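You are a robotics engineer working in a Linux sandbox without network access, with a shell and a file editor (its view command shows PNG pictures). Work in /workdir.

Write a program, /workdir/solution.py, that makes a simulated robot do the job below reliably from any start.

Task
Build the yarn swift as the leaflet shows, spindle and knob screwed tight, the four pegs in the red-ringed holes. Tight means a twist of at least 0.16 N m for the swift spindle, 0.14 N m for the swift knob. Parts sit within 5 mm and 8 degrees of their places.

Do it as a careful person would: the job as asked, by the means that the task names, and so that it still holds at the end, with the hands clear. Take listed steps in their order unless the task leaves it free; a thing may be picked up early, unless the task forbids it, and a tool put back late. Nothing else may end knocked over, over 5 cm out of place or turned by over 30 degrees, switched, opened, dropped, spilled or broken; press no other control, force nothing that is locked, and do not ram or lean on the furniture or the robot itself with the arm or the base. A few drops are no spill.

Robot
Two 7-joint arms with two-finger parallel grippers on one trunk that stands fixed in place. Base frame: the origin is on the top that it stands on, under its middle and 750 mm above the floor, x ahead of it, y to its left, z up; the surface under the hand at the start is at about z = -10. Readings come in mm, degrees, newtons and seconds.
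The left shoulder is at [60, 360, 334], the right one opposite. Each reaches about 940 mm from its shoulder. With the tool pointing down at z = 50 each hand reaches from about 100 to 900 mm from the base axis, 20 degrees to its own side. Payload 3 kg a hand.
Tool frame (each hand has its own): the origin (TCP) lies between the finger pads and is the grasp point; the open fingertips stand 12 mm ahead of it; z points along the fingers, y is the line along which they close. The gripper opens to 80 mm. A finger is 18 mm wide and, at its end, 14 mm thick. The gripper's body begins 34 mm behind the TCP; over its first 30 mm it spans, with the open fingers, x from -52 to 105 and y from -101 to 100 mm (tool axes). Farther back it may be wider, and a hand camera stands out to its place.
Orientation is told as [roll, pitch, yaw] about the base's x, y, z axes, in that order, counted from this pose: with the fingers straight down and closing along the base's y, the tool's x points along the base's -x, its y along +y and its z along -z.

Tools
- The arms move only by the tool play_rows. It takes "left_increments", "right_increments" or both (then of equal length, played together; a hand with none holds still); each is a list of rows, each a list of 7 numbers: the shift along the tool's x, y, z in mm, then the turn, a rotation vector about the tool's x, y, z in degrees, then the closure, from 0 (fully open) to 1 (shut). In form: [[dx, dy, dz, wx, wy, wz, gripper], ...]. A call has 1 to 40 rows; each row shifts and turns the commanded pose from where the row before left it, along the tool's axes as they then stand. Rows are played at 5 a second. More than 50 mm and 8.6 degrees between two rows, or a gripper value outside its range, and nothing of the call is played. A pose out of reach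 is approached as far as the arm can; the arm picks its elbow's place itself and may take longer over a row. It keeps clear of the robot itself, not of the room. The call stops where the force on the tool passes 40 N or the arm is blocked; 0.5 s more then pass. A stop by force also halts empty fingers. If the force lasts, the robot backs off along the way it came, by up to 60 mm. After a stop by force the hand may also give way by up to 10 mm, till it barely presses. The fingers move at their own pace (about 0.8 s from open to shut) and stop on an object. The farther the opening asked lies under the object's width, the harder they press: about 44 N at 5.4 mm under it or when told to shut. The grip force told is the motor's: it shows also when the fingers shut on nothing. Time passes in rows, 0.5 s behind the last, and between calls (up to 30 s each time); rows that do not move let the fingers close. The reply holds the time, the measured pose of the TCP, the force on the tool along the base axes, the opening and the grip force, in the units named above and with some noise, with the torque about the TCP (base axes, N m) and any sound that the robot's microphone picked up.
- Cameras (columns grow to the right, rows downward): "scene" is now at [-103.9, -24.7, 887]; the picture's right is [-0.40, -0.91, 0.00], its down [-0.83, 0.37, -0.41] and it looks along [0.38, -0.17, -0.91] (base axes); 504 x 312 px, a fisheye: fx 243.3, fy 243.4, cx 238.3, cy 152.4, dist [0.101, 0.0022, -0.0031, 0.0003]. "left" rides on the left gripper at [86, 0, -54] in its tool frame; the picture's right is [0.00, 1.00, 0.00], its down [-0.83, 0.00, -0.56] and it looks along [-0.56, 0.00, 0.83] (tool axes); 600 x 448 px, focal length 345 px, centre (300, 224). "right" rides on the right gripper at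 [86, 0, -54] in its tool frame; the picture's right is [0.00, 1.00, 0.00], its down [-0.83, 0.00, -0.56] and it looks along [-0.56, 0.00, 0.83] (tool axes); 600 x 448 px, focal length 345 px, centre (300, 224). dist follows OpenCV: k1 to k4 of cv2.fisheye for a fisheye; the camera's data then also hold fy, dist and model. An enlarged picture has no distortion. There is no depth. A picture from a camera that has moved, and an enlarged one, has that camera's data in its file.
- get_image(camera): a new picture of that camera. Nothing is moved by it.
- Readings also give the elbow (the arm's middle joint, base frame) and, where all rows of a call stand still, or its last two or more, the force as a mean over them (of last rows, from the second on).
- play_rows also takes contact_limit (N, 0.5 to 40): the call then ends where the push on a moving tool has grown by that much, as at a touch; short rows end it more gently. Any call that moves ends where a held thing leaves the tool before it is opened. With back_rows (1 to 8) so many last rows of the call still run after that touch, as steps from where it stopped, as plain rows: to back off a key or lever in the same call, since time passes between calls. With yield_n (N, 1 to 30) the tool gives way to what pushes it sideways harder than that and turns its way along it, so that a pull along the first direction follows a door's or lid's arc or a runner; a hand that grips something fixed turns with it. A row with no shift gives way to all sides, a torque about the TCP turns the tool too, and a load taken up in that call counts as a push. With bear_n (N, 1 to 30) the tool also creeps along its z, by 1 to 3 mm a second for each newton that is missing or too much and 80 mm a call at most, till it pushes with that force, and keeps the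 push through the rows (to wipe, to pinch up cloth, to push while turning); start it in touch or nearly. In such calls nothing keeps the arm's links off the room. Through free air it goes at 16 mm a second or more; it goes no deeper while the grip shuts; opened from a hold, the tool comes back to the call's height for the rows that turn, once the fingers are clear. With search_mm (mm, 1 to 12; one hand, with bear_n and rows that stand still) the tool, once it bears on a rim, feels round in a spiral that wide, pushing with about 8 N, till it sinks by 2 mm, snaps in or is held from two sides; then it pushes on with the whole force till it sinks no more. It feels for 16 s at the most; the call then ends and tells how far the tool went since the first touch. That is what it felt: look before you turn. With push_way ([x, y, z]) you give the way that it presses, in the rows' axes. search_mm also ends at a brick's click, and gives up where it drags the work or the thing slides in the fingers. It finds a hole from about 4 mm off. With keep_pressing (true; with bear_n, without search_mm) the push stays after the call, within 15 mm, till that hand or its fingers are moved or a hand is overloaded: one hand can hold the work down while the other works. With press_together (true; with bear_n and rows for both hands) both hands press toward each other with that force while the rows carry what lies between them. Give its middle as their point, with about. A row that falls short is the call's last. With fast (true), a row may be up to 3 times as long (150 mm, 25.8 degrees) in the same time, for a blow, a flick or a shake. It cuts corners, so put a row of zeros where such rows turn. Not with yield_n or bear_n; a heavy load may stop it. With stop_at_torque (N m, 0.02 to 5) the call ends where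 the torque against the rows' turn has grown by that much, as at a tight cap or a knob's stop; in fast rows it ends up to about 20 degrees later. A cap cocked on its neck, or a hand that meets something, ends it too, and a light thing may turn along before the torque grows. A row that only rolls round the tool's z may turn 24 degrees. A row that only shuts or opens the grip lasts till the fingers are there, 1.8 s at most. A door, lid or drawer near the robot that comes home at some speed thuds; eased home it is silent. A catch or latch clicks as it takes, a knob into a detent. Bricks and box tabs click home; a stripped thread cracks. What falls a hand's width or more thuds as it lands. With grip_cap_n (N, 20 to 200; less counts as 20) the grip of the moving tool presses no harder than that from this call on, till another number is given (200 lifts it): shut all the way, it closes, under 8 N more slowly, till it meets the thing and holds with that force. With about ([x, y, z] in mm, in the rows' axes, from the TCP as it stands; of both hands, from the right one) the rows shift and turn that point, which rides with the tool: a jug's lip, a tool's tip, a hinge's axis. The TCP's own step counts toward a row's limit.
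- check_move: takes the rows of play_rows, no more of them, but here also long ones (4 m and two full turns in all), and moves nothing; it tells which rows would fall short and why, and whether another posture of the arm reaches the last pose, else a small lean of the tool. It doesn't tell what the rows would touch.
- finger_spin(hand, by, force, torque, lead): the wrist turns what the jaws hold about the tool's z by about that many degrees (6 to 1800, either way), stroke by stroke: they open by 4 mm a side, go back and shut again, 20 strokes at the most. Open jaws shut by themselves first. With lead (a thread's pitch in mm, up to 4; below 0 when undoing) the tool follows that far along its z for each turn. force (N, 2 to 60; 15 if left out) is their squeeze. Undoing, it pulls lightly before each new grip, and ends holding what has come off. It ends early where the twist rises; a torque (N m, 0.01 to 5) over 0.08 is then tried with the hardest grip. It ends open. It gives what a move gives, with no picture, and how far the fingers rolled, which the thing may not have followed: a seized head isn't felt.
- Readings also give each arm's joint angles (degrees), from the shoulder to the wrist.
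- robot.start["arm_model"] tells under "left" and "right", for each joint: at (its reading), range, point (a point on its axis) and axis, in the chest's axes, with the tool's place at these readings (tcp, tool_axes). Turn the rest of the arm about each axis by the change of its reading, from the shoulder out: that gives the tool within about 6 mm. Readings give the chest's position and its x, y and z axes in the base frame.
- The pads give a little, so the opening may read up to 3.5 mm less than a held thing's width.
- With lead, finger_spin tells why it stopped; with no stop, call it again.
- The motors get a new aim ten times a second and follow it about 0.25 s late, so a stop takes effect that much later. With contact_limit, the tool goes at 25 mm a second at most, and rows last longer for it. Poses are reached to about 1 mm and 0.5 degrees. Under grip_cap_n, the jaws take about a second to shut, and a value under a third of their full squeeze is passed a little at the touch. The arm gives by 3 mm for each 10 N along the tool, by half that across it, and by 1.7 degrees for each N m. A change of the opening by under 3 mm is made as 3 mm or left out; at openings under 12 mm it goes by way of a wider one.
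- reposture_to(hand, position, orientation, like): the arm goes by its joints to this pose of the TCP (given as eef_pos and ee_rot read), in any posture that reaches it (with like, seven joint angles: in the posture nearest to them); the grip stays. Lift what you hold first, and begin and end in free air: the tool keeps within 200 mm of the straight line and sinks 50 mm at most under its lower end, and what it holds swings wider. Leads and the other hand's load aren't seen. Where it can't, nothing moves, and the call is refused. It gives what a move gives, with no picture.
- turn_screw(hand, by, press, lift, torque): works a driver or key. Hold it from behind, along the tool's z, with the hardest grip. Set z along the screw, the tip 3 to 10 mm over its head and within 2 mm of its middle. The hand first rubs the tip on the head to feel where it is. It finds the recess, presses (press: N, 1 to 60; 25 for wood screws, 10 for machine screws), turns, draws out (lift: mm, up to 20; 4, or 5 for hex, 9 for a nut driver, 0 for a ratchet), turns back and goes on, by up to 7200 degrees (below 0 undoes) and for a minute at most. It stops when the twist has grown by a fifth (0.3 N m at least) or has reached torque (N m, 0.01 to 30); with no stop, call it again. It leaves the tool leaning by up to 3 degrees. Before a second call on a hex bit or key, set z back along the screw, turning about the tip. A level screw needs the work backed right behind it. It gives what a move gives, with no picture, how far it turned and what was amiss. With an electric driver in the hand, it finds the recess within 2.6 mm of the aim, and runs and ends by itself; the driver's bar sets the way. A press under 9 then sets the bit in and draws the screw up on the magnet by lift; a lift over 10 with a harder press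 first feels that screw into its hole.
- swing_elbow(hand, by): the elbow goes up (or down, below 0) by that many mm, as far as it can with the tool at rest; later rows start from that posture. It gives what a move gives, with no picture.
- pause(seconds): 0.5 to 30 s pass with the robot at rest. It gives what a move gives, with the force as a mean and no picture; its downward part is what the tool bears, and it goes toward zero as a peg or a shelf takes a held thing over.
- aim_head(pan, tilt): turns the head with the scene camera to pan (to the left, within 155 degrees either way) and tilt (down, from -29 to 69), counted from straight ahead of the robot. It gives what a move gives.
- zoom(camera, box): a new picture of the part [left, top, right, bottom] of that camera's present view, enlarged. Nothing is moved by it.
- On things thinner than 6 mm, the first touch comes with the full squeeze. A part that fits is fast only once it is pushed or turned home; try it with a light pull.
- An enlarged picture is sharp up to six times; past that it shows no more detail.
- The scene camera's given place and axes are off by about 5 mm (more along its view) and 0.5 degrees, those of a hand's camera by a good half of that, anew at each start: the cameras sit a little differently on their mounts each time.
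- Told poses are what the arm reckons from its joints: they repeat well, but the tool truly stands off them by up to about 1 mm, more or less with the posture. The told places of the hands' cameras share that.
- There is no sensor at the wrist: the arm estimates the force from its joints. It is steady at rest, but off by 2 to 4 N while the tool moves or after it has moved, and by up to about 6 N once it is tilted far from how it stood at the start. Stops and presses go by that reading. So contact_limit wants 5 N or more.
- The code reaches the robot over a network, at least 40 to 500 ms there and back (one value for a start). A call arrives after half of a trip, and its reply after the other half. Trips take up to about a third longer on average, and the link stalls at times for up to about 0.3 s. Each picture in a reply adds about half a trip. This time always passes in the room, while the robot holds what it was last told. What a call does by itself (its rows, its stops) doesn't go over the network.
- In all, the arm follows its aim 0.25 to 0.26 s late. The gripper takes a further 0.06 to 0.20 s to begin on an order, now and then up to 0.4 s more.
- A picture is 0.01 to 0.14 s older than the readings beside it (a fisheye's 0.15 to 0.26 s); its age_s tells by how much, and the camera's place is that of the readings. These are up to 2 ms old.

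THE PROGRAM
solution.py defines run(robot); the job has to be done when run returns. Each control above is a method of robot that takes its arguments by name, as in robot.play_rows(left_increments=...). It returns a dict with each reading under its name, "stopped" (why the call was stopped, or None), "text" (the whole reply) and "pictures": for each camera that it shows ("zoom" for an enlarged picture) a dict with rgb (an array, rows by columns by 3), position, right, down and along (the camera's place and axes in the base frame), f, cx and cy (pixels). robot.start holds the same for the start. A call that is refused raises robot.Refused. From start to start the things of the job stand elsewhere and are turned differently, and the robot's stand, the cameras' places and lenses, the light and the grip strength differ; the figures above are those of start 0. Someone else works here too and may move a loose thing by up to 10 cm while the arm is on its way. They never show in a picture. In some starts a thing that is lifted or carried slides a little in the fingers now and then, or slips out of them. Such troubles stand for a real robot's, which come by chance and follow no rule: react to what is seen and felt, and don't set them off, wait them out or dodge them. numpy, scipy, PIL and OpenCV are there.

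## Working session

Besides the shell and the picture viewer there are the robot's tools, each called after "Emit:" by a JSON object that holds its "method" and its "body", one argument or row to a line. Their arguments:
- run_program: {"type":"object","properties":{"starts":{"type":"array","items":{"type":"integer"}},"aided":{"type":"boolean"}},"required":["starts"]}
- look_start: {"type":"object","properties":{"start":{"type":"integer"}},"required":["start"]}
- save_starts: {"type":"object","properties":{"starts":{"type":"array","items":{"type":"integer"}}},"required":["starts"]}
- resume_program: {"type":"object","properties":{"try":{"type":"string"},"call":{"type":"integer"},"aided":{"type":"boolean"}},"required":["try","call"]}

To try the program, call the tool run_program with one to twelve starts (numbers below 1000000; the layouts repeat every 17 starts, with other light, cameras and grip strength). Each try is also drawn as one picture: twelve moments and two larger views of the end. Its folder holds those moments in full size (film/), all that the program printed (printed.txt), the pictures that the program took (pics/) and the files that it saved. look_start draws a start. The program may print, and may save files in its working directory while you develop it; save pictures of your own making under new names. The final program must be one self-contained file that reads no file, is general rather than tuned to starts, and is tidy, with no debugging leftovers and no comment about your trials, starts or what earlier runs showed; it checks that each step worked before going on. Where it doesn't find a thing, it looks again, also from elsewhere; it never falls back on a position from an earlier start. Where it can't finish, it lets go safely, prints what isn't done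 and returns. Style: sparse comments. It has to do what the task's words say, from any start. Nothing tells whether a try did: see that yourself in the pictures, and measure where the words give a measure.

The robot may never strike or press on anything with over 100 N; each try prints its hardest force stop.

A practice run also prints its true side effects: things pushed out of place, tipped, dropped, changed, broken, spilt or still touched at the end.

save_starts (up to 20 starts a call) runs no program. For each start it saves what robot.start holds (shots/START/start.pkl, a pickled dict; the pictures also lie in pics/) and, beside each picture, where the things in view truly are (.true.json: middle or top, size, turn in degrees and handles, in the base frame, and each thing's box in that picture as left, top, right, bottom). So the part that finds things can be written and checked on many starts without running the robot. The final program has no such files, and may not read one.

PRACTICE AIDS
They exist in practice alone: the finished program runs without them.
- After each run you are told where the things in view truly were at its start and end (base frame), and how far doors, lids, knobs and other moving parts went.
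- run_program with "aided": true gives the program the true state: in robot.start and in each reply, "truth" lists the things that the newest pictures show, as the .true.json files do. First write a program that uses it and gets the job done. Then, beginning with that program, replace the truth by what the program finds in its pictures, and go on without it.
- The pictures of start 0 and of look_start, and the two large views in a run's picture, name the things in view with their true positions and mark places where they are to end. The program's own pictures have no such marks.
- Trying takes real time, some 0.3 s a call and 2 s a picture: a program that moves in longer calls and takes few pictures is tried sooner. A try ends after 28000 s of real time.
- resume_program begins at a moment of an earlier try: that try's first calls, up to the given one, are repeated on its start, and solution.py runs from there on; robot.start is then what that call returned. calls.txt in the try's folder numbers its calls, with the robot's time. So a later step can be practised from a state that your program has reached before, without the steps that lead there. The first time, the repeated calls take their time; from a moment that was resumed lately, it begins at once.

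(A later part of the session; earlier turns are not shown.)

```bash
cd /workdir && cat src/p4_kinematics.py src/p5_arm.py
```

```text
# ---------------------------------------------------------------- the robot's body

SIDES = {'left': 1, 'right': -1}
LOWEST = np.array([-164, -99, -164, 6, -164, -33, -209.])
HIGHEST = np.array([164, 99, 164, 174, 164, 179, 119.])
STROKE = {1: (100., -190.), -1: (-190., 100.)}
REST = np.array([50., -45, 0, 95, 0, 130, -45])
UPPER_ARM, ELBOW, FOREARM, WRIST, HAND = 316., 82.5, 384., 88., 207.
FIXTURES = [drum(55, -20, 75), brick((-30, -32, 75), (80, 32, 135)), drum(70, 800, 1000, x=-135),
            (spin(Y, -12.5) @ shift(0, 0, 460), np.array([0, 0, 460]), 38)]
for _y in (-360, 360):
    FIXTURES += [brick((-100, _y - 95, -20), (150, _y + 95, 5)), drum(64, 0, 390, 60, _y),
                 brick((-25, _y - 5, 0), (60, _y + 5, 130), 70)]
# What each arm's own control keeps it out of: the two bases and the mast.
KEEP_OUT = {side: [brick((-25, 360 * side, 0), (60, 360 * side, 160), 102), drum(107.5, 0, 165, 60, -360 * side),
                   brick((-25, -360 * side, 0), (60, -360 * side, 160), 102),
                   (spin(Y, -12.5) @ shift(0, 0, 620), np.array([0, 0, 300]), 62)] for side in (1, -1)}
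# A ball is a middle, a radius and the room wanted round it.
HAND_BALLS = np.array(
    [(0, y, z, 21, 25) for y in range(-81, 82, 27) for z in (-55, -78)]
    + [(-34, 0, -66, 21, 25), (48, 0, -66, 22, 25), (87, 0, -58, 27, 25)]
    + [(0, y, -125, 30, 25) for y in (-55, 55)] + [(0, 0, z, 48, 30) for z in (-130, -175, -225)], float)
LINK_BALLS = 10
ROLLING_BALLS = np.array([(87 * np.cos(a), 87 * np.sin(a), -62, 29, 35) for a in np.radians(range(0, 360, 24))])


def finger_balls(gap):
    return np.array([(0, side * (gap / 2 + out), z, r, 10) for side in (-1, 1)
                     for out, z, r in ((7, 4, 8.5), (9, -10, 10.5), (13, -25, 13))])


def finger_solids(gap):
    return [brick((-x, side * (gap / 2 + out) - out, low), (x, side * (gap / 2 + out) + out, high))
            for side in (-1, 1) for x, out, low, high in ((9.5, 7.7, -6, 12.7), (10, 10, -18, -6), (11, 14, -45, -18))]


def pad_edges(gap):
    """The edges of the dark finger pads that the hand's camera sees, in the tool's frame."""
    lines = [((8.8, 2, 9.6), (8.8, 8, 9.6)), ((8.8, 9.36, -4), (8.8, 9.36, 8)), ((8.8, 2, -5.46), (8.8, 6, -5.46)),
             ((7, 8.17, -5.46), (-7, 8.17, -5.46)), ((-8.7, 1.5, -5.46), (-8.7, 6.5, -5.46))]
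    return np.vstack([stroke(*(np.add(line, (0, gap / 2, 0)) * (1, side, 1)), .6)
                      for line in lines for side in (-1, 1)])


def place_balls(T, balls):
    middles = carry(T, balls[:, :3])
    return np.concatenate([middles, np.broadcast_to(balls[:, 3:], middles.shape[:-1] + (2,))], -1)


def ball_solids(balls):
    return [drum(r, z - .8 * r, z + .8 * r, x, y) for x, y, z, r, _ in balls]


def ball_distance(balls, others):
    """Room between each ball's middle and the nearest of the other balls."""
    return (norm(balls[..., :, None, :3] - others[..., None, :, :3], axis=-1) - others[..., None, :, 3]).min(-1)


def outward(point):
    """The level direction away from the nearer shoulder."""
    return unit(np.array([point[0] - 60, point[1] - np.copysign(360, point[1]), 0]))


def turned(v, axis, angle):
    a = np.radians(angle)[:, None]
    return v * np.cos(a) + np.cross(axis, v) * np.sin(a) + axis * dot(axis, v)[:, None] * (1 - np.cos(a))


def signed_angle(a, b, axis):
    return np.degrees(np.arctan2(dot(np.cross(a, b), axis), dot(a, b)))


class Linkage:
    """Kinematics of one arm, for many postures at once."""

    def __init__(self, side):
        self.shoulder = np.array([60., 360. * side, 334.])
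        self.sense = np.array([-side, 1] * 3 + [-side], float)

    def chain(self, q):
        """A point on each joint's axis, the axes, and the tool's pose."""
        q = np.atleast_2d(q) * self.sense
        axes = [np.tile(Y, (len(q), 1)), np.tile(Z, (len(q), 1))]
        for angle in q.T:
            axes.append(turned(axes[-2], axes[-1], angle))
        _, a1, a2, a3, a4, a5, a6, z, y = axes
        shoulder = self.shoulder + 0 * a1
        elbow = shoulder + UPPER_ARM * a3 + ELBOW * np.cross(a4, a3)
        wrist = elbow + FOREARM * a5 - ELBOW * np.cross(a4, a5)
        flange = wrist - WRIST * np.cross(a6, z)
        tool = np.tile(np.eye(4), (len(q), 1, 1))
        tool[:, :3] = np.stack([np.cross(y, z), y, z, flange + HAND * z], -1)
        return (np.stack([shoulder] * 3 + [elbow, wrist, wrist, flange], 1),
                np.stack([a1, a2, a3, a4, a5, a6, z], 1), tool)

    def balls(self, q):
        """Balls that cover the links, the shoulder's two first, and the tool's pose."""
        points, axes, tool = self.chain(q)
        joint, along, offset, radius = np.array([
            (0, 1, -65, 60), (0, 1, 65, 60), (0, 2, 220, 62), (3, 3, -45, 62), (3, 3, 45, 62),
            (4, 4, -290, 62), (4, 4, -210, 62), (4, 4, -130, 62), (4, 5, -50, 55), (4, 5, 50, 55)]).T
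        middle = points[:, joint] + axes[:, along] * offset[:, None]
        return np.dstack([middle, radius + 0 * middle[..., 0], 40 + 0 * middle[..., 0]]), tool

    def postures(self, T, step=2.):
        """All postures that put the tool at T, stepping through the last joint."""
        q7 = np.tile(np.arange(LOWEST[6], HIGHEST[6], step) * self.sense[6], 2)
        branch = np.repeat([1, -1], len(q7) // 2)
        x, y, z, p = T[:3].T
        cos, sin = np.cos(np.radians(q7))[:, None], np.sin(np.radians(q7))[:, None]
        x6, a6 = cos * x - sin * y, sin * x + cos * y
        span = p - HAND * z + WRIST * x6 - self.shoulder
        a, b = UPPER_ARM * FOREARM - ELBOW ** 2, (UPPER_ARM + FOREARM) * ELBOW
        with np.errstate(invalid='ignore'):
            stretch = (dot(span, span) - UPPER_ARM ** 2 - FOREARM ** 2) / 2 - ELBOW ** 2
            q4 = np.arctan2(b, a) + np.arccos(stretch / np.hypot(a, b))
            cos, sin = np.cos(q4)[:, None], np.sin(q4)[:, None]
            ahead = UPPER_ARM * cos + ELBOW * sin + FOREARM
            q6 = np.arctan2(-dot(span, x6), span @ z) + branch * np.arccos(
                ahead[:, 0] / np.hypot(dot(span, x6), span @ z))
        a5 = np.cos(q6)[:, None] * z - np.sin(q6)[:, None] * x6
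        across = (span - ahead * a5) / (ELBOW * cos - UPPER_ARM * sin - ELBOW)
        a4, a3 = np.cross(a5, across), cos * a5 - sin * across
        found = []
        for way in (1, -1):
            q1 = np.arctan2(way * a3[:, 1], way * a3[:, 0])
            a2 = np.stack([-np.sin(q1), np.cos(q1), 0 * q1], 1)
            found.append(np.stack([
                np.degrees(q1), way * np.degrees(np.arccos(np.clip(a3[:, 2], -1, 1))),
                signed_angle(a2, a4, a3), np.degrees(q4), signed_angle(a4, a6, a5),
                (np.degrees(q6) + 90) % 360 - 90, q7], 1))
        q = np.vstack(found) * self.sense
        return q[((q > LOWEST) & (q < HIGHEST)).all(1)]

    def follow(self, q, T):
        """The postures after a short move of the tool to T, and by how much they miss it."""
        for _ in range(3):
            points, axes, tool = self.chain(q)
            miss = np.hstack([(T[:3, 3] - tool[:, :3, 3]) / 300, np.radians(rotvec(T @ inv(tool)))])
            J = np.dstack([np.cross(axes, tool[:, None, :3, 3] - points) / 300, axes])
            step = J @ np.linalg.solve(np.swapaxes(J, 1, 2) @ J + 1e-4 * np.eye(6), miss[..., None])
            q = q + np.degrees(step[..., 0]) * self.sense
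        return q, norm(miss, axis=1) * 300


def strain(q):
    """How awkward a posture is: elbow swung aside, or joints near their ends."""
    room = np.minimum(q - LOWEST, HIGHEST - q) - [6, 6, 6, 3, 6, 6, 6]
    cost = (abs(q) @ [.02, 0, .15, 0, .1, 0, 0]
            + 12 * (np.clip(1 - room / [25, 15, 25, 8, 25, 20, 25], 0, 1) ** 2).sum(-1))
    return cost + .15 * np.maximum(abs(q[..., 0]) - 100, 0) + np.where(room.min(-1) < 0, np.inf, 0)


# ---------------------------------------------------------------- one arm

def shortest_way(postures, passable):
    """Indices that lead from the first posture to the second, or None; legs are only checked when needed."""
    length, checked = norm((postures[:, None] - postures) * [1, 1, 1, 1, .6, .6, .3], axis=-1) + 15, set()
    while True:
        before = dijkstra(length, indices=0, return_predecessors=True)[1]
        if before[1] < 0:
            return None
        way = [1]
        while way[0]:
            way.insert(0, before[way[0]])
        legs = set(zip(way, way[1:])) - checked
        if not legs:
            return way
        checked |= legs
        for i, j in legs:
            if not passable(postures[i], postures[j]):
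                length[i, j] = length[j, i] = np.inf


class Arm:
    def __init__(self, cell, name):
        self.cell, self.name, self.side = cell, name, SIDES[name]
        self.linkage = Linkage(self.side)
        self.closure = float(np.clip(1 - self.gap / 80, 0, 1))
        self.load, self.hold, self.grip = None, None, None
        self.trail, self.barred, self.last_route = [], [], []
        picture = cell.robot.start['pictures'][name]
        self.lens = {key: picture[key] for key in ('f', 'cx', 'cy')}
        self.size = np.array(picture['rgb'].shape[1::-1])
        self.mount = inv(self.tool) @ frame(picture['position'], picture['along'], np.array(picture['right']))
        self.mount_error = np.eye(4)

    def reading(self, key):
        return np.array(self.cell.readings[f'{self.name}_{key}'], float)

    @property
    def other(self):
        return next(arm for arm in self.cell.arms if arm is not self)

    @property
    def joints(self):
        return self.reading('joint angles')

    @property
    def gap(self):
        return float(self.reading('finger_gap'))

    @property
    def tool(self):
        turn = Rotation.from_euler('xyz', self.reading('ee_rot'), degrees=True)
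        return shift(self.reading('eef_pos')) @ spin(turn.as_rotvec(degrees=True)) @ DOWN

    @property
    def gripping(self):
        return self.closure == 1 and self.gap > 4

    @property
    def keep_out(self):
        return [(pose, half, radius - min(3 * self.cell.setbacks, 15)) for pose, half, radius in KEEP_OUT[self.side]]

    def tool_balls(self):
        load = [place_balls(self.hold, self.load.balls())] if self.load else []
        return np.vstack([HAND_BALLS, finger_balls(self.gap), *load])

    def body(self, q=None):
        links, tool = self.linkage.balls(self.joints if q is None else q)
        return np.vstack([links[0], place_balls(tool[0], self.tool_balls())])

    # planning

    def crowding(self, q, carried, solids, other):
        """For each posture and ball: 0 with all the room it wants, 1 at a touch."""
        links, tool = self.linkage.balls(q)
        balls = np.hstack([links[:, 2:], place_balls(tool, carried)])
        room = np.minimum(solid_distance(balls[..., :3], solids), ball_distance(balls, other) - 10)
        first, last = links.shape[1] - 2, links.shape[1] - 2 + len(HAND_BALLS)
        room[:, first:] = np.minimum(room[:, first:], ball_distance(balls[:, first:], links[:, :3]) - 15)
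        room[:, :last] = np.minimum(room[:, :last], balls[:, :last, 2] - self.cell.table)
        return np.maximum(1 - (room - balls[..., 3]) / balls[..., 4], 0)

    def reach(self, path, gap, solids, limit=np.inf, other=None, rolling=False):
        """The cost of running the tool through the poses of `path`, and the posture to begin in."""
        carried, solids = np.vstack([HAND_BALLS, finger_balls(gap)] + [ROLLING_BALLS] * rolling), solids + self.keep_out
        poses = [path[-1]] + [T for a, b in zip(path[::-1], path[-2::-1]) for T in between(a, b, 40, 20)[1:]]
        balls = place_balls(np.array(poses), carried)
        if (solid_distance(balls[..., :3], solids) - balls[..., 3] < .1 * balls[..., 4]).any():
            return np.inf, None
        q = self.linkage.postures(path[-1])
        q = q[np.argsort(strain(q))]
        q = q[np.unique(np.round(q[:, [0, 2]] / 25), axis=0, return_index=True)[1]] if len(q) else q
        q = q[np.argsort(strain(q))][:8]
        q = q[strain(q) < limit]
        if not len(q):
            return np.inf, None
        track, cost = [q], strain(q)
        for T in poses[1:]:
            q, miss = self.linkage.follow(q, T)
            swing = abs(q - track[-1]).max(1)
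            cost = np.maximum(cost, strain(q) + np.where((miss < .5) & (swing < 30), 0, np.inf))
            track.append(q)
        other = self.other.body(REST) if other is None else other
        crowding = self.crowding(np.vstack(track), carried, solids, other).reshape(len(track), len(q), -1).max(0)
        cost = cost + 10 * (crowding ** 2).sum(1) + np.where(crowding.max(1) < .9, 0, np.inf)
        return cost.min() + 40 * sum(near(T, old, 60, 20) for T in path for old in self.barred), q[cost.argmin()]

    def route(self, goal, floor, avoid):
        """Postures that lead to `goal` through free air."""
        carried, solids, other = self.tool_balls(), self.cell.solids() + self.keep_out, self.other.body()
        nodes = [self.joints, goal]
        for q, slant in itertools.product(nodes[:2], (0, 1)):
            T = self.linkage.chain(q)[2][0]
            for distance in (40, 80, 120, 160, 200, 240):
                q = self.linkage.follow(np.atleast_2d(q),
                                        shift(distance * unit(Z + slant * outward(T[:3, 3]))) @ T)[0][0]
                nodes.append(q)
        for q1, (q2, q4), share in itertools.product(
                range(-30, 91, 30), ((-35, 138), (-10, 118), (-25, 110)), (0, .5, 1)):
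            nodes.append([q1, q2, 0, q4, 0, 180 - q2 - q4, goal[6] + share * (self.joints[6] - goal[6])])

        def tightness(track):
            balls = place_balls(self.linkage.chain(track)[2], carried)
            depth = floor - (balls[..., 2] - balls[..., 3]).min(1)
            return np.column_stack([self.crowding(track, carried, solids, other), depth / 60])

        def passable(a, b):
            track = np.linspace(a, b, 2 + int(abs(a - b).max() / 3))
            return all(abs(track - q).max(1).min() > 4 for q in avoid) and (tightness(track) <= allowed).all()

        nodes, dice = np.array([*nodes, *self.last_route]), np.random.default_rng(0)
        allowed = np.maximum(tightness(nodes[:2]).max(0) + .05, .3)
        for scatter in (12, 25, 50, 0):
            usable = np.isfinite(strain(nodes)) & (tightness(nodes) <= allowed).all(1)
            nodes = nodes[usable | (np.arange(len(nodes)) < 2)]
            way = shortest_way(nodes, passable)
            if way:
                return nodes[way]
            nodes = np.vstack([nodes, *(nodes[:2, None] + dice.normal(0, scatter, (2, 60, 7)))])
        raise Setback(f'no free way for the {self.name} arm')

    # moving

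    def travel(self, goal):
        """Goes to a posture, above all that stands on the table."""
        self.retreat()
        self.barred.append(self.linkage.chain(goal)[2][0])
        avoid, start = [], self.joints
        for _ in range(3):
            way = self.route(goal, self.cell.floor, avoid)
            steps = [q for a, b in zip(way, way[1:]) for q in np.linspace(a, b, 2 + int(abs(a - b)[:6].max() / 45))[1:]]
            for q in steps:
                if not self.reposture(q):
                    avoid.append((self.joints + q) / 2)
                    break
            else:
                self.barred.pop()
                self.last_route = way
                self.play([[0] * 6])
                return
        if abs(self.joints - start).max() < 1:
            self.creep(self.route(REST, self.cell.floor, [])[1])
        raise Setback(f'the {self.name} arm found no way')

    def creep(self, q):
        """Goes by rows some way toward a posture, out of a spot where joint moves are refused."""
        way = q - self.joints
        track = np.linspace(self.joints, self.joints + way * 30 / max(abs(way).max(), 30), 31)
        self.trace(self.linkage.chain(track)[2], contact_limit=12)

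    def reposture(self, q):
        T = self.linkage.chain(q)[2][0]
        angles = Rotation.from_matrix((T @ DOWN)[:3, :3]).as_euler('xyz', degrees=True)
        try:
            reply = self.cell.call('reposture_to', hand=self.name, position=T[:3, 3].tolist(),
                                   orientation=angles.tolist(), like=q.tolist())
        except self.cell.robot.Refused:
            return False
        if reply['stopped']:
            raise Setback(f'the {self.name} arm was stopped on its way')
        return abs(self.joints - q).max() < 25

    @property
    def parked(self):
        return abs(self.joints - REST).max() < 6

    def park(self):
        if not self.parked:
            self.travel(REST)

    def visit(self, goal):
        self.other.park()
        self.travel(goal)

    def play(self, rows, **options):
        """Plays rows of shift and turn at the present closure; tells why they stopped, if they did."""
        rows = [[*map(float, row), self.closure] for row in rows]
        for first in range(0, len(rows), 40):
            reply = self.cell.call('play_rows', **{f'{self.name}_increments': rows[first:first + 40]}, **options)
            if reply['stopped']:
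                return reply['stopped']
        return None

    def move(self, goal, step=30., **options):
        """Moves the tool in a straight line."""
        return self.trace(between(self.tool, goal, step, 7), **options)

    def trace(self, poses, **options):
        steps = [inv(a) @ b for a, b in zip(poses, poses[1:])]
        return self.play([[*T[:3, 3], *rotvec(T)] for T in steps] + [[0] * 6], **options)

    def go(self, goal, touch=10., exact=False):
        """Moves through air that should be free, and makes sure of arriving."""
        for _ in range(3):
            if near(self.tool, goal, *((.2, .15) if exact else (1.5, 1))):
                return
            start = self.tool
            if self.move(goal, contact_limit=touch):
                self.move(shift(unit(start[:3, 3] - goal[:3, 3]) * 10) @ self.tool)
                break
        if not near(self.tool, goal, 2, 1.5):
            self.barred.append(goal)
            raise Setback(f'the {self.name} hand did not get through')

    def lower(self, goal, force):
        """Moves slowly down to a pose, or till something keeps on bearing the tool; tells how far short it stays."""
        short = np.inf
        while True:
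            stopped = self.move(goal, 1.5, contact_limit=force)
            before, short = short, self.tool[2, 3] - goal[2, 3]
            if not stopped or short < 1.5 or short > before - .7:
                return min(short, before)

    def rise(self, height):
        self.move(shift(0, 0, height) @ self.tool)

    def retreat(self):
        """Goes back through the points that were marked on the way in."""
        while self.trail:
            self.move(shift(self.trail.pop() - self.tool[:3, 3]) @ self.tool, 15)

    def roll(self, angle, sink=0., **options):
        """Turns the tool clockwise about its own axis."""
        count = 1 + int(abs(angle) / 22)
        return self.play([[0, 0, sink / count, 0, 0, angle / count]] * count, **options)

    def wind(self, reading):
        self.roll(self.side * (self.joints[6] - reading))

    @property
    def roll_left(self):
        return self.side * (self.joints[6] - STROKE[self.side][1])

    def turn_about(self, point, angle, sink=0.):
        """Turns the tool clockwise about the upright line through a point."""
        self.trace([shift(point - t * sink * Z) @ spin(Z, -t * angle) @ shift(-point) @ self.tool
                    for t in np.linspace(0, 1, 2 + int(abs(angle) / 8))])

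    def open(self, gap):
        self.closure = float(np.clip(1 - gap / 80, 0, 1))
        self.play([[0] * 6] * 2)

    def shut(self, cap=200.):
        self.closure = 1.
        self.play([[0] * 6] * 3, grip_cap_n=cap)

    # looking

    def faces(self, point):
        p = carry(inv(self.tool @ self.mount), point)
        return (abs(p[:2]) < .9 * p[2] * self.size / 2 / self.lens['f']).all()

    def look(self, points=None, margin=15.):
        """A picture from the hand's camera, enlarged on the given points."""
        tool = self.tool
        box = np.array([[0, 0], self.size])
        if points is not None:
            p = carry(inv(tool @ self.mount), np.atleast_2d(points))
            depth = np.maximum(p[:, 2:], 30)
            uv = ([self.lens['cx'], self.lens['cy']]
                  + self.lens['f'] * (p[:, :2] + margin * np.array([[[-1]], [[1]]])) / depth)
            low, high = np.clip(uv.min((0, 1)), 0, self.size), np.clip(uv.max((0, 1)), 0, self.size)
            half = self.size / 2 * max(((high - low) / self.size).max(), .22)
            middle = np.clip((low + high) / 2, half, self.size - half)
            box = np.array([middle - half, middle + half])
        picture = self.cell.zoom(self.name, box)
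        links = np.vstack([self.body()[:5], self.other.body()[:LINK_BALLS + len(HAND_BALLS)]])
        fingers = [solid for arm in self.cell.arms for solid in place_solids(arm.tool, finger_solids(arm.gap))]
        return View(picture, tool @ self.mount_error @ inv(tool), FIXTURES + fingers + ball_solids(links))


def adjust_mount(foot, sights, lens, gap):
    """Fits the foot and the error of a hand camera's mount to pictures of the foot and, last, of the finger pads.

    The unknowns: the foot's move (7), the mount's error (6) and the arm's drift at the far height (2).
    """
    def observe(x, start, chosen):
        for tool, view, far in chosen:
            def move(y):
                y = y + start
                subject = tool if far is None else shift(*(far * y[13:]), 0) @ nudge(foot.pose, y[:7])
                return inv(nudge(tool @ shift(lens), y[7:13])) @ subject
            edges = carry_edges(move(x), pad_edges(gap)) if far is None else view.expected_edges(foot, [], move(x))
            yield view, edges, lambda y: view.pixels(carry(move(y) @ inv(move(x)), edges[:, :3]))

    def improve(start, chosen, spread, reach):
        x, score = solve(lambda x: observe(x, start, chosen), spread, reach)
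        return start + x, score

    x, spread = np.zeros(15), [15, 15, 8, 0, 0, 0, .03, 3, 3, 3, .25, .25, .25, .5, .5]
    for reach in (20, 8, 4):
        x, _ = improve(x, sights[:-1], spread, reach)
    both = np.concatenate([sights[0][0][:3, 2], np.eye(15)[9, 3:]])
    x, _ = max((improve(x + depth * both, sights[-1:], [0] * 7 + [1] * 3 + [0] * 5, 2) for depth in range(-12, 13, 2)),
               key=lambda option: option[1])
    for reach in (3, 1.5):
        x, score = improve(x, sights, spread, reach)
    return foot.moved(nudge(foot.pose, x[:7]), score), nudge(shift(lens), x[7:13])
```

```bash
cd /workdir && cat src/p6_cell.py
```

```text
# ---------------------------------------------------------------- the robot and what it knows

AREA = np.array([(-200., -900.), (850., 900.)])
# The table stands in a corner of the room.
WALLS = [brick((TOP[0] - 20, -2000, -500), (900, 2000, 2000)), brick((-900, -1500, -500), (900, -TOP[1] - 250, 2000))]
LIKELY, SURE = .36, .47


class Cell:
    def __init__(self, robot):
        self.robot, self.readings = robot, robot.start
        self.things, self.built, self.stands, self.mirages = [], [], [], []
        self.lost, self.top, self.walls = {}, None, []
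        self.table, self.scale, self.floor = -5., 1., 300.
        self.head_error, self.setbacks = np.eye(4), 0
        self.arms = [Arm(self, name) for name in SIDES]

    def call(self, name, **arguments):
        reply = getattr(self.robot, name)(**arguments)
        if 'left_eef_pos' in reply:
            self.readings = reply
            for arm in self.arms:
                if arm.load:
                    arm.load.pose = arm.tool @ arm.hold
        return reply

    def zoom(self, camera, corners):
        return self.call('zoom', camera=camera, box=np.round(corners).astype(int).ravel().tolist())['pictures']['zoom']

    def seen_solids(self, skip=()):
        return FIXTURES + [solid for thing in self.things if thing not in skip for solid in thing.solids()]

    def solids(self, skip=()):
        return self.seen_solids([*skip] + [arm.load for arm in self.arms]) + self.stands + self.walls

    def on_table(self, points, margin=0.):
        return (abs(carry(inv(self.top), points)) < TOP - margin)[..., :2].all(-1)

    def park(self):
        for arm in sorted(self.arms, key=lambda arm: -arm.side * arm.tool[1, 3]):
            arm.park()

    def overview(self):
        """The table from the head, put together from enlarged pictures."""
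        self.park()
        self.call('aim_head', pan=0, tilt=68)
        whole = self.call('get_image', camera='scene')['pictures']['scene']
        size, middle = np.array(whole['rgb'].shape[1::-1]), np.array([whole['cx'], whole['cy']])
        boxes = [(-.9, -.7, .9, .45)] + [(u - .28, v - .19, u + .28, v + .19) for u in (-.5, .5, 0) for v in (.2, -.15)]
        picture = dict(whole, f=850., cx=850., cy=650., rgb=np.zeros((1050, 1700, 3), np.uint8))
        for box in boxes:
            part = self.zoom('scene', np.clip(middle + whole['f'] * np.reshape(box, (2, 2)), 0, size))
            k = picture['f'] / part['f']
            warp = np.array([[k, 0, picture['cx'] - .5 - k * (part['cx'] - .5)],
                             [0, k, picture['cy'] - .5 - k * (part['cy'] - .5)]])
            cv2.warpAffine(part['rgb'], warp, (1700, 1050), picture['rgb'], cv2.INTER_LINEAR, cv2.BORDER_TRANSPARENT)
        return View(picture, self.head_error, [solid for arm in self.arms for solid in ball_solids(arm.body())])

    def vantage(self, point, distance):
        """The arm and the posture that suit best for a look at a point."""
        best, solids = (np.inf, None, None), self.solids()
        around = [solid for solid in solids if solid_distance(point, [solid]) > 0]
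        for slant, turn, arm in itertools.product((25, 12, 40), range(0, 360, 45), self.arms):
            extra = .3 * abs(slant - 25) + 3 * arm.parked
            camera = shift(point) @ spin(Z, turn) @ DOWN @ spin(Y, -slant) @ shift(0, 0, -distance) @ spin(Z, 90)
            if extra < best[0] and solid_distance(np.linspace(point, camera[:3, 3], 40)[4:], around).min() > 12:
                cost, q = arm.reach([camera @ inv(arm.mount)], 80, solids, best[0] - extra)
                best = cheapest([best, (cost + extra, arm, q)])
        return best[1:]

    def peer(self, point, distance):
        """Aims a hand's camera at a point; returns that arm, or None where neither can."""
        for _ in range(3):
            arm, q = self.vantage(point, distance)
            with suppress(Setback):
                if arm:
                    arm.visit(q)
                return arm
        return None

    def outlooks(self, spots=()):
        """Pictures of the table: from a hand at the given spots, from the head, then piece by piece from the hands."""
        def glances(points):
            for point in points:
                arm = self.peer(np.append(point[:2], self.table + 50), 420)
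                if arm:
                    yield arm.look()

        yield from glances(spots)
        view = self.overview()
        if self.top is None:
            self.top = find_top(view)
            self.walls = place_solids(self.top, WALLS)
        yield view
        yield from glances(carry(self.top, [(x, y, 0) for y in (0, -430, 430) for x in (150, -200)]))

    def refine(self, view, thing, solids, reach):
        """A copy of a loose thing, moved to where it fits the picture best."""
        unsteady = thing.kind in ('peg', 'leaflet') or thing.kind == 'knob' and lean(thing.pose) > 45
        rise, tip = (4, 6) if thing.form in ('peg', 'washer') else (.4, 1 if unsteady else .1)
        growth = 0 if self.built else .05
        pivot = shift(*thing.middle[:2], self.table if growth else thing.spot[2])
        return thing.moved(*fit(view, [thing], [reach * 2, reach * 2, rise, tip, tip, 4, growth], reach, pivot, solids))

    def candidates(self, view, kind, rest, solids, area=AREA, count=10):
        """The likeliest places of a kind of thing that rests in a given way, the best first."""
        form, T, step, slack = rest
        coarse, spots = (np.mgrid[area[0, 0]:area[1, 0]:pitch, area[0, 1]:area[1, 1]:pitch, :1].reshape(3, -1).T
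                         + self.table * Z for pitch in (20, 1.3 * slack))
        coarse = coarse[self.on_table(coarse, 35) & view.frames(coarse, -20)] + 12 * Z
        seen = cKDTree(coarse[~view.hides(coarse + unit(view.eye - coarse) * 15, view.blockers + solids), :2])
        thing = Thing(kind, form, scaled(T, self.scale), self.scale)

        def free(points):
            return (seen.query(points[..., :2], distance_upper_bound=25)[0] < 25) & self.on_table(points, 45)

        spots = spots[free(spots)]
        if not thing.is_bar:
            moves = search(view, thing, np.arange(0, 360, step), spots, slack, count)
        elif lean(T) < 45:
            rings = [T[:3, 3] for T in search(view, Thing('ring', 'ring', np.eye(4), self.scale), [0], spots, 2., 40)]
            rings.sort(key=lambda ring: -redness(view, ring + 22 * self.scale * Z, self.scale))
            moves = [T for ring in rings[:count // 2]
                     for T in search(view, thing, np.arange(0, 360, step), ring[None], slack, 1)]
        else:
            streaks = find_streaks(view, self.table + 18, self.scale,
                                   lambda grid: free(grid) & (solid_distance(grid, solids) > 8))
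            moves = [move for T in streaks for turn in range(0, 360, step)
                     for move in search(view, thing, heading(T[:3, 0]) + turn + np.arange(-8, 9),
                                        spots[norm(spots - T[:3, 3], axis=1) < 70], slack, 4)]
        sizes = (.95, 1, 1.05) if not self.built else (1,)
        found = [self.refine(view, thing.moved(move * [size, size, size, 1]), solids, 2 * slack)
                 for move in moves for size in sizes]
        for guess in found:
            edges = guess.edges(view.eye, 6)[:, :3]
            shown = view.frames(edges) & ~view.hides(edges, view.blockers + solids)
            others = solids if form in STANDS else solids + self.stands
            apart = (solid_distance(guess.middle, others) > 7
                     and (solid_distance(edges, others) < -3).sum() < .15 * len(edges))
            guess.score *= apart and self.on_table(guess.middle, 35) and shown.mean() ** .4
        return sorted((guess for guess in found if guess.score > LIKELY), key=lambda guess: -guess.score)

    def track(self, arm, thing):
        """Brings a loose thing's pose up to date with the hand's camera; returns the picture if it was seen."""
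        solids, guesses = self.seen_solids([thing]), [thing]
        for guess in guesses:
            view = arm.look(guess.spine, 45)
            found = self.refine(view, guess, solids, 7)
            if (found.score > SURE
                    and view.hides(found.spine + 25 * unit(view.eye - found.spine), view.blockers).mean() < .6):
                thing.form, thing.pose, thing.score = found.form, found.pose, found.score
                return view
            if guess is thing:
                area = thing.middle[:2] + [[-270], [270]]
                guesses += self.guesses(arm.look(thing.middle, 190), thing.kind, RESTS[thing.kind], solids, area, 6)[:2]
        return None

    def guesses(self, view, kind, rests, solids, area=AREA, count=10):
        found = [(guess.score + .1 * (rest is RESTS[kind][0])
                  - norm(guess.middle - self.lost.get(kind, guess.middle)) / 2500, guess)
                 for rest in rests for guess in self.candidates(view, kind, rest, solids, area, count)]
        return [guess for _, guess in sorted(found, key=lambda entry: -entry[0])]

    def discover(self, view, kind, rests):
        """A thing of this kind that the picture suggests and a close look bears out, and the arm that looked."""
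        tried = 0
        for guess in self.guesses(view, kind, rests, self.seen_solids()):
            if tried < 2 and not any(old.form == guess.form and norm(old.middle - guess.middle) < 30
                                     for old in self.mirages):
                tried += 1
                self.mirages.append(guess)
                arm = self.peer(guess.middle, 300)
                close = arm and self.track(arm, guess)
                if close:
                    guess.paleness = paleness(close, guess)
                    return self.mirages.pop(), arm
        return None, None

    def survey(self, kinds):
        """Looks for those of the listed things whose places are not known."""
        views, fresh = [], self.outlooks([*self.lost.values()])

        def pictures():
            yield from list(views)
            for view in fresh:
                views.append(view)
                yield view

        for count, kind in enumerate(kinds, 1):
            if len(self.every(kind)) != kinds[:count].count(kind) - 1:
                continue
            rounds = [RESTS[kind]] if kind in self.lost else [RESTS[kind][:1], RESTS[kind]]
            for view, rests in ((view, rests) for rests in rounds for view in pictures()):
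                thing, arm = self.discover(view, kind, rests)
                if thing:
                    self.things.append(thing)
                    self.stands = [stand for stand in self.stands if norm(stand[0][:2, 3] - thing.spot[:2]) > 8]
                    self.lost.pop(kind, None)
                    if kind in kinds[count:]:
                        views.insert(0, arm.look())
                    break

    def leave_stand(self, thing):
        self.stands += place_solids(thing.pose, STANDS.get(thing.form, []), thing.scale)
        thing.form = thing.kind

    def forget(self, thing):
        self.leave_stand(thing)
        self.things.remove(thing)
        self.lost[thing.kind] = thing.middle
        self.mirages = []

    def every(self, kind):
        return [thing for thing in self.things if thing.kind == kind]

    def orient(self):
        """Finds the leaflet and the foot; the foot tells the kit's size, the table's height and the cameras' errors."""
        self.things, self.head_error, sighted = [], np.eye(4), {}
        for view in self.outlooks():
            for kind in [kind for kind in ('leaflet', 'foot') if kind not in sighted]:
                for guess in self.candidates(view, kind, RESTS[kind][0], self.seen_solids())[:1]:
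                    if guess.score > SURE:
                        self.things.append(guess)
                        sighted[kind] = view.eye
            if len(sighted) == 2:
                break
        if 'foot' not in sighted:
            raise Setback('the foot was not found')
        foot, eye = self.every('foot')[0], sighted['foot']
        measures = [measure for measure in (self.calibrate(arm, foot) for arm in self.arms) if measure]
        if not measures:
            raise Setback('the foot is out of reach')
        self.table, self.scale = np.mean([(measure.spot[2], measure.scale) for measure in measures], axis=0)
        seen = eye + (foot.spot - eye) * self.scale / foot.scale
        foot.pose, foot.scale = shift(*measures[-1].spot[:2], self.table), self.scale
        if eye[2] > 750:
            self.head_error = shift(foot.spot - seen)
        self.built, self.floor = [foot], self.table + 140

    def calibrate(self, arm, foot):
        """Measures the foot and how the hand's camera really sits, from two heights and four rolls of the wrist."""
        top = foot.at(0, 0, 70)
        options = []
        for slant, turn, roll in itertools.product((0, 12, 24, -15, -30), (0, -40, 40), (0, 180)):
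            aim = (shift(top) @ spin(Z, heading(top - arm.linkage.shoulder) + turn)
                   @ spin(Y, slant) @ spin(Z, roll) @ DOWN)
            cost, q = arm.reach([aim @ shift(0, 0, -230), aim @ shift(0, 0, -80)], 24, self.solids(), rolling=True)
            options.append((cost + .2 * abs(slant), q))
        cost, q = min(options, key=lambda option: option[0])
        if cost == np.inf:
            return None
        arm.mount_error = np.eye(4)
        arm.open(24)
        arm.visit(np.append(q[:6], 90))
        foot, sights = self.refine(arm.look(foot.middle, 130), foot, [], 24), []
        if foot.score < SURE:
            raise Setback('the foot is not where it was seen')
        for far, reading in ((1, 90), (1, -90), (0, -180), (0, 0)):
            arm.wind(reading)
            if len(sights) == 2:
                arm.go(arm.tool @ shift(0, 0, 150), 15)
            arm.play([[0] * 6])
            sights.append((arm.tool, arm.look(foot.middle, 105), far))
        sights.append((arm.tool, arm.look(carry(arm.tool, pad_edges(arm.gap)[:, :3]), 12), None))
        foot, arm.mount_error = adjust_mount(foot, sights, arm.mount[:3, 3], arm.gap)
        if foot.score < SURE:
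            raise Setback(f'the {arm.name} camera could not be set true')
        return foot
```

```bash
cd /workdir && cat src/p7_handling.py
```

```text
# ---------------------------------------------------------------- taking and carrying

# Where the jaws may take a part: offset along x, height, width between the pads, the hand's roll round x, its tilts.
GRIPS = {
    'spindle': [(0, 101, 12, 0, (0,)), (0, 42, 36, 0, (-90, -75, -105, -120)), (0, 30, 36, 0, (105, 120)),
                (0, 52, 36, 0, (-90, -75, -60, 90, 75, 60))],
    'washer': [(0, 9, 56, 0, (0, 12, -12))],
    'knob': [(0, 26, 32, 0, (0, 15, -15, 30)), (0, 23, 32, 0, (-47, -60, -90, 90, 120, 135, 165, -135)),
             (0, 18, 36, 90, (0,)), (0, 18, 36, -90, (0,)),
             *((0, 16, 40, roll, (-90, -60, -45)) for roll in (45, -45, 135, -135))],
    'peg': [(0, 89, 13, 0, (0, 15, -15, 30, -30, 45, -45)),
            *((0, height, 13, 0, (-90, 90, 120, 135, -60)) for height in (48, 38, 65, 88))],
}
GRIPS['dark arm'] = GRIPS['pale arm'] = [
    (36, 15, 30, 0, (0,)), (46, 15, 30, 0, (0, 15, -15, 30)), (-60, 11, 22, 90, (0, -15)),
    (-60, 11, 22, -90, (0, -15)), (46, 7, 30, 180, (0, 15)), (-60, 15, 30, 0, (0,))]
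# How far over its seat a held part leaves that seat in the camera's sight.
SIGHT = {'spindle': 55, 'washer': 80, 'dark arm': 60, 'pale arm': 60, 'knob': 32, 'peg': 42}
SCREWED = ('spindle', 'knob')
DETOUR, GRIP_CAP = 120., 38.
Option = namedtuple('Option', 'cost arm grip pose path aside posture', defaults=[np.inf] + [None] * 6)


class Grip(namedtuple('Grip', 'pose width opening cost skew')):
    def on(self, pose):
        """The tool's pose for taking a part that lies in the given one."""
        tool = pose @ self.pose
        return nudge(shift(tool[:3, 3]), [0, 0, 0, 0, 0, self.skew]) @ tool if self.skew else tool


def grips(thing, skew=0):
    """The grips on a part. With a skew, the closing jaws have to swing it into line."""
    s = thing.scale
    return [Grip(shift(x * s, 0, height * s) @ spin(X, roll) @ DOWN @ spin(Y, tilt), width * s,
                 min(width * s + (12 if thing.kind == 'peg' and rank else 22) + skew ** 2 / 80, 80),
                 4 * rank + .5 * abs((tilt + 45) % 90 - 45) + abs(skew), skew)
            for rank, (x, height, width, roll, tilts) in enumerate(GRIPS[thing.kind]) for tilt in tilts]


def alike(thing, pose):
    """The poses in which a part looks as it does in this one."""
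    return [pose @ spin(Z, angle) for angle in range(0, 360, 180 if thing.is_bar else 30)]


def receiving(thing):
    """The grip with which a hand takes a part over from the other one."""
    return grips(thing)[-1 if thing.is_bar else 0]


def leaves_room(thing, grip):
    """Whether a part can be taken over from this grip."""
    giver, taker = (place_balls(g.pose, np.vstack([HAND_BALLS, finger_balls(g.opening)]))
                    for g in (grip, receiving(thing)))
    room = ball_distance(place_balls(np.array(alike(thing, np.eye(4))), taker), giver) - taker[:, 3]
    return room.min(1).max() > 12


def facing(thing, pose, model):
    """The turn about its own z that leaves a part's pose as good as it is and makes it face as the model does."""
    angle = heading((inv(pose) @ model)[:3, 0])
    return spin(Z, 180 * round(angle / 180) if thing.is_bar else angle)


def paths(point, low, high):
    """Ways down to a point, as offsets from it, with their costs: straight, slanting in under a shoulder, or short."""
    out = outward(point)
    return [([high * Z, low * Z], 0), ([.6 * high * out + .75 * high * Z, low * Z], 8),
            ([.8 * high * out + (low + 15) * Z, low * Z], 16), ([(low + 25) * Z, low * Z], 24)]


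class Handling(Cell):
    def approach(self, arm, grip, thing, poses, ways, solids, sidesteps=(0 * Z,)):
        """The best way for an arm to come down on a part in one of the poses, at first off by a sidestep."""
        best, room = Option(), np.minimum(thing.balls()[:, 3], solid_distance(thing.spine, solids))
        for (path, extra), pose, aside in itertools.product(ways, poses, sidesteps):
            tool, extra, aside = grip.on(pose), extra + grip.cost, pose[:3, :3] @ aside
            if extra >= best.cost or abs(tool[2, 1]) > .15 or lean(tool @ DOWN) > 54:
                continue
            balls, stops = place_balls(pose, thing.balls()), [path[0] + aside, path[1] + aside, path[1]]
            swept = balls[:, :3] + np.linspace(stops[:2], stops[1:], 6).reshape(-1, 1, 3)
            if (solid_distance(swept, solids) > room).all():
                cost, q = arm.reach([shift(stop) @ tool for stop in stops] + [tool],
                                    grip.opening, solids, best.cost - extra)
                best = cheapest([best, Option(cost + extra, arm, grip, pose, path, aside, q)])
        return best

    def delivery(self, arm, grip, thing, seat):
        """The best way for an arm that has this grip on a part to bring it to its seat."""
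        solids, extra = self.solids([thing] + self.every('spindle')), 0
        if thing.is_bar and grip.pose[0, 3] < 0:  # its middle hole is out of the camera's sight
            return Option()
        if thing.kind in SCREWED:
            axial = grips(thing)[0]
            extra = min(arm.reach([pose @ axial.pose], axial.opening, solids, rolling=True)[0]
                        for pose in alike(thing, seat)[::4])
            if extra == np.inf:
                return Option()
        ways = paths(seat[:3, 3], SIGHT[thing.kind], 100)
        sidesteps = [75 * Y, -75 * Y] if thing.is_bar else [grip.pose[:3, 2] * [-60, -60, 0]]
        option = self.approach(arm, grip, thing, alike(thing, seat), ways, solids, sidesteps)
        return option._replace(cost=option.cost + 2 * extra)

    def pickup(self, thing, seat):
        """The best way to take a part, if possible such that the same hand can fit it."""
        best, top = Option(), thing.heights.max()
        relayed = {arm: min(self.delivery(arm.other, grips(thing)[0], thing, seat).cost, DETOUR) for arm in self.arms}
        skews = (0, 30, -30, 55, -55) if thing.form == 'peg' else (0,)
        for grip, arm in itertools.product([grip for skew in skews for grip in grips(thing, skew)], self.arms):
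            if 2 * grip.cost < best.cost and not (grip.skew and best.cost < 2 * DETOUR):
                ways = paths(thing.spot, max(top - (thing.pose @ grip.pose)[2, 3], 6) + 21, 170)
                option = self.approach(arm, grip, thing, alike(thing, thing.pose), ways, self.solids([thing]))
                if option.cost < best.cost:
                    onward = self.delivery(arm, grip, thing, seat).cost
                    if onward > DETOUR:
                        onward = DETOUR + relayed[arm] + 40 * (not leaves_room(thing, grip))
                    best = cheapest([best, option._replace(cost=option.cost + onward)])
        return best

    def close_on(self, arm, thing, grip):
        arm.shut(GRIP_CAP)
        if not -4 < arm.gap - grip.width < 2.5:
            arm.open(grip.opening)
            raise Setback(f'the jaws missed the {thing.kind}')
        arm.load, arm.hold, arm.grip = thing, inv(grip.pose), grip._replace(skew=0)

    def release(self, arm):
        arm.load = None
        arm.open(arm.grip.opening)

    def take(self, thing, option):
        _, arm, grip, thing.pose, path, _, posture = option

        def grasp():
            tool = grip.on(thing.pose)
            return shift(0, 0, max(self.table + .7 + abs(tool[2, :3]) @ [9, 0, 12] - tool[2, 3], 0)) @ tool

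        arm.open(grip.opening)
        arm.visit(posture)
        for offset in path:
            arm.go(shift(offset) @ grasp())
            if arm.faces(thing.middle) and not self.track(arm, thing):
                self.forget(thing)
                raise Setback(f'the {thing.kind} is gone')
            if not near(thing.pose, option.pose, 10, 8):
                raise Setback(f'the {thing.kind} has moved')
            arm.trail.append(grasp()[:3, 3] + offset)
        arm.go(shift(path[-1]) @ grasp(), exact=True)
        arm.go(grasp(), 8, exact=True)
        self.close_on(arm, thing, grip)
        arm.hold = inv(grasp()) @ grip.on(thing.pose) @ arm.hold
        self.leave_stand(thing)
        if thing.is_bar:
            self.ease_out(arm, thing)
        arm.retreat()

    def ease_out(self, arm, bar):
        """Has a bar drawn away from the robot's base before it is lifted, since its end can catch there."""
        room = solid_distance(bar.spine, arm.keep_out)
        away = max(25 - room.min(), 0) * outward(bar.spine[room.argmin()])
        if away.any() and solid_distance(bar.spine + away, self.solids()).min() > 22:
            arm.trail = [point + away for point in arm.trail + [arm.tool[:3, 3] + 3 * Z]]

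    def inspect(self, arm, viewer=None):
        """Sees how the part now sits between an arm's fingers; tells whether that is about as expected."""
        thing, tool, expected = arm.load, arm.tool, arm.hold
        if not arm.gripping:
            raise Setback(f'the {thing.kind} slipped out')
        thing.pose = tool @ expected
        spread = [2, 2, 2, 1, 2, 1] if viewer else [2, .3, 2, .5, 2, .5]

        def refit(guess, margin, starts=lambda view: [np.eye(4)]):
            view = (viewer or arm).look(guess.spine[:3 if thing.kind == 'peg' and not viewer else None], margin)
            return guess.moved(*fit(view, [guess], spread, 3, tool, starts=starts(view)))

        def slides(view):
            spots, centred = carry(tool, np.mgrid[-15:16:1.5, :1, -15:19:1.5].reshape(3, -1).T), shift(-tool[:3, 3])
            moves = [move @ centred for turns in np.arange(-62, 63, 2).reshape(7, -1)
                     for move in search(view, thing.moved(centred), turns, spots, 1.2, 2, tool[:3, 1])]
            return [np.eye(4)] + [move for move in moves if clears_hand(thing.moved(move))]

        def clears_hand(guess):
            return solid_distance(carry(tool, [arm.mount[:3, 3], (0, 0, -55), (-34, 0, -66)]),
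                                  guess.solids()).min() > 14

        found = refit(thing, 28)
        if found.score < .65:
            slid = refit(thing, 70, slides)
            if not near(slid.pose, found.pose, 1.5, 1.5):
                slid = refit(slid, 28)
                found = slid if slid.score > found.score + .06 and clears_hand(slid) else found
        if found.score < .3:
            raise Setback(f'the {thing.kind} is not seen in the hand')
        thing.pose, thing.score, arm.hold = found.pose, found.score, inv(tool) @ found.pose
        return near(inv(arm.hold), inv(expected), 8, 6)

    def hand_over(self, giver):
        """Passes a part to the other hand, which takes it by its top; tells whether there was room for that."""
        thing, taker, grip = giver.load, giver.other, receiving(giver.load)
        solids, back, best = self.solids(), shift(0, 0, -80), (np.inf, None, None)
        spots = [(380, 0, 330), (330, 0, 420), (420, 80, 420)]
        for tilt, spot, turn in itertools.product((45, 20, 85), spots, range(0, 360, 90)):
            tool = shift(spot) @ spin(X, -tilt * giver.side) @ spin(Z, turn) @ DOWN
            _, toward, up = (tool @ giver.hold)[:3, 2]
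            if up < -.2 or toward * taker.side < .2 or best[0] < 15:
                continue
            cost, q = giver.reach([tool @ back, tool], giver.grip.opening, solids)
            if cost < best[0]:
                q = giver.linkage.follow(q[None], tool)[0][0]
                body = giver.body(q)[:-len(thing.balls())]
                for pose in alike(thing, tool @ giver.hold):
                    more, posture = taker.reach([pose @ grip.pose @ back, pose @ grip.pose],
                                                grip.opening, solids, other=body)
                    best = cheapest([best, (cost + more, q, posture)])
        if best[0] == np.inf:
            return False
        giver.visit(best[1])
        taker.open(grip.opening)
        taker.travel(best[2])
        for distance in (45, 0):
            if not self.inspect(giver, taker):
                raise Setback(f'the {thing.kind} slid in the fingers')
            taker.trail.append(taker.tool[:3, 3])
            thing.pose = thing.pose @ facing(thing, thing.pose, taker.tool @ inv(grip.pose))
            taker.go(thing.pose @ grip.pose @ shift(0, 0, -distance), 12, exact=True)
        self.close_on(taker, thing, grip)
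        self.release(giver)
        giver.move(giver.tool @ back)
        taker.trail = []
        giver.park()
        return True

    def set_down(self, arm, seat):
        """Lays the held part on the table, where it can be taken anew with a grip that suits its seat."""
        thing, solids, foot = arm.load, self.solids(), self.built[0]
        grip = arm.grip._replace(pose=inv(arm.hold))
        rests = [Thing(form, form, spin(rotvec(T)), self.scale) for form, T, _, _ in RESTS[thing.kind]
                 if form == thing.kind]
        rests = [shift(0, 0, -rest.heights.min()) @ spin(Z, turn) @ rest.pose for rest in rests
                 for turn in range(0, 360, 45 if thing.is_bar or lean(rest.pose) > 45 else 360)]
        spots = np.mgrid[160:561:40, -480:481:40, :1].reshape(3, -1).T + self.table * Z
        spots = spots[self.on_table(spots, 230 if thing.is_bar else 130)]
        away = norm(spots - foot.spot, axis=1)
        room = np.minimum(solid_distance(spots + 20 * Z, solids), away - 190)
        options = []
        for spot, rest in itertools.product(spots[np.argsort(.1 * away - np.minimum(room, 100))], rests):
            pose = shift(spot) @ rest
            if len(options) < 14 and solid_distance(carry(pose, thing.balls()[:, :3]), solids).min() > 45:
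                option = self.approach(arm, grip, thing, alike(thing, pose), paths(spot, 40, 170)[:1], solids)
                if option.arm:
                    thing.pose = option.pose
                    options.append(option._replace(cost=option.cost + min(self.pickup(thing, seat).cost, 500)))
        option = cheapest(options, Option())
        if not option.arm:
            raise Setback(f'no room to set the {thing.kind} down')
        arm.visit(option.posture)
        for offset in option.path:
            arm.go(shift(offset) @ option.pose @ grip.pose)
            arm.trail.append(arm.tool[:3, 3])
        arm.lower(shift(0, 0, -.5) @ option.pose @ grip.pose, 6)
        self.release(arm)
        thing.pose = option.pose
        arm.retreat()
```

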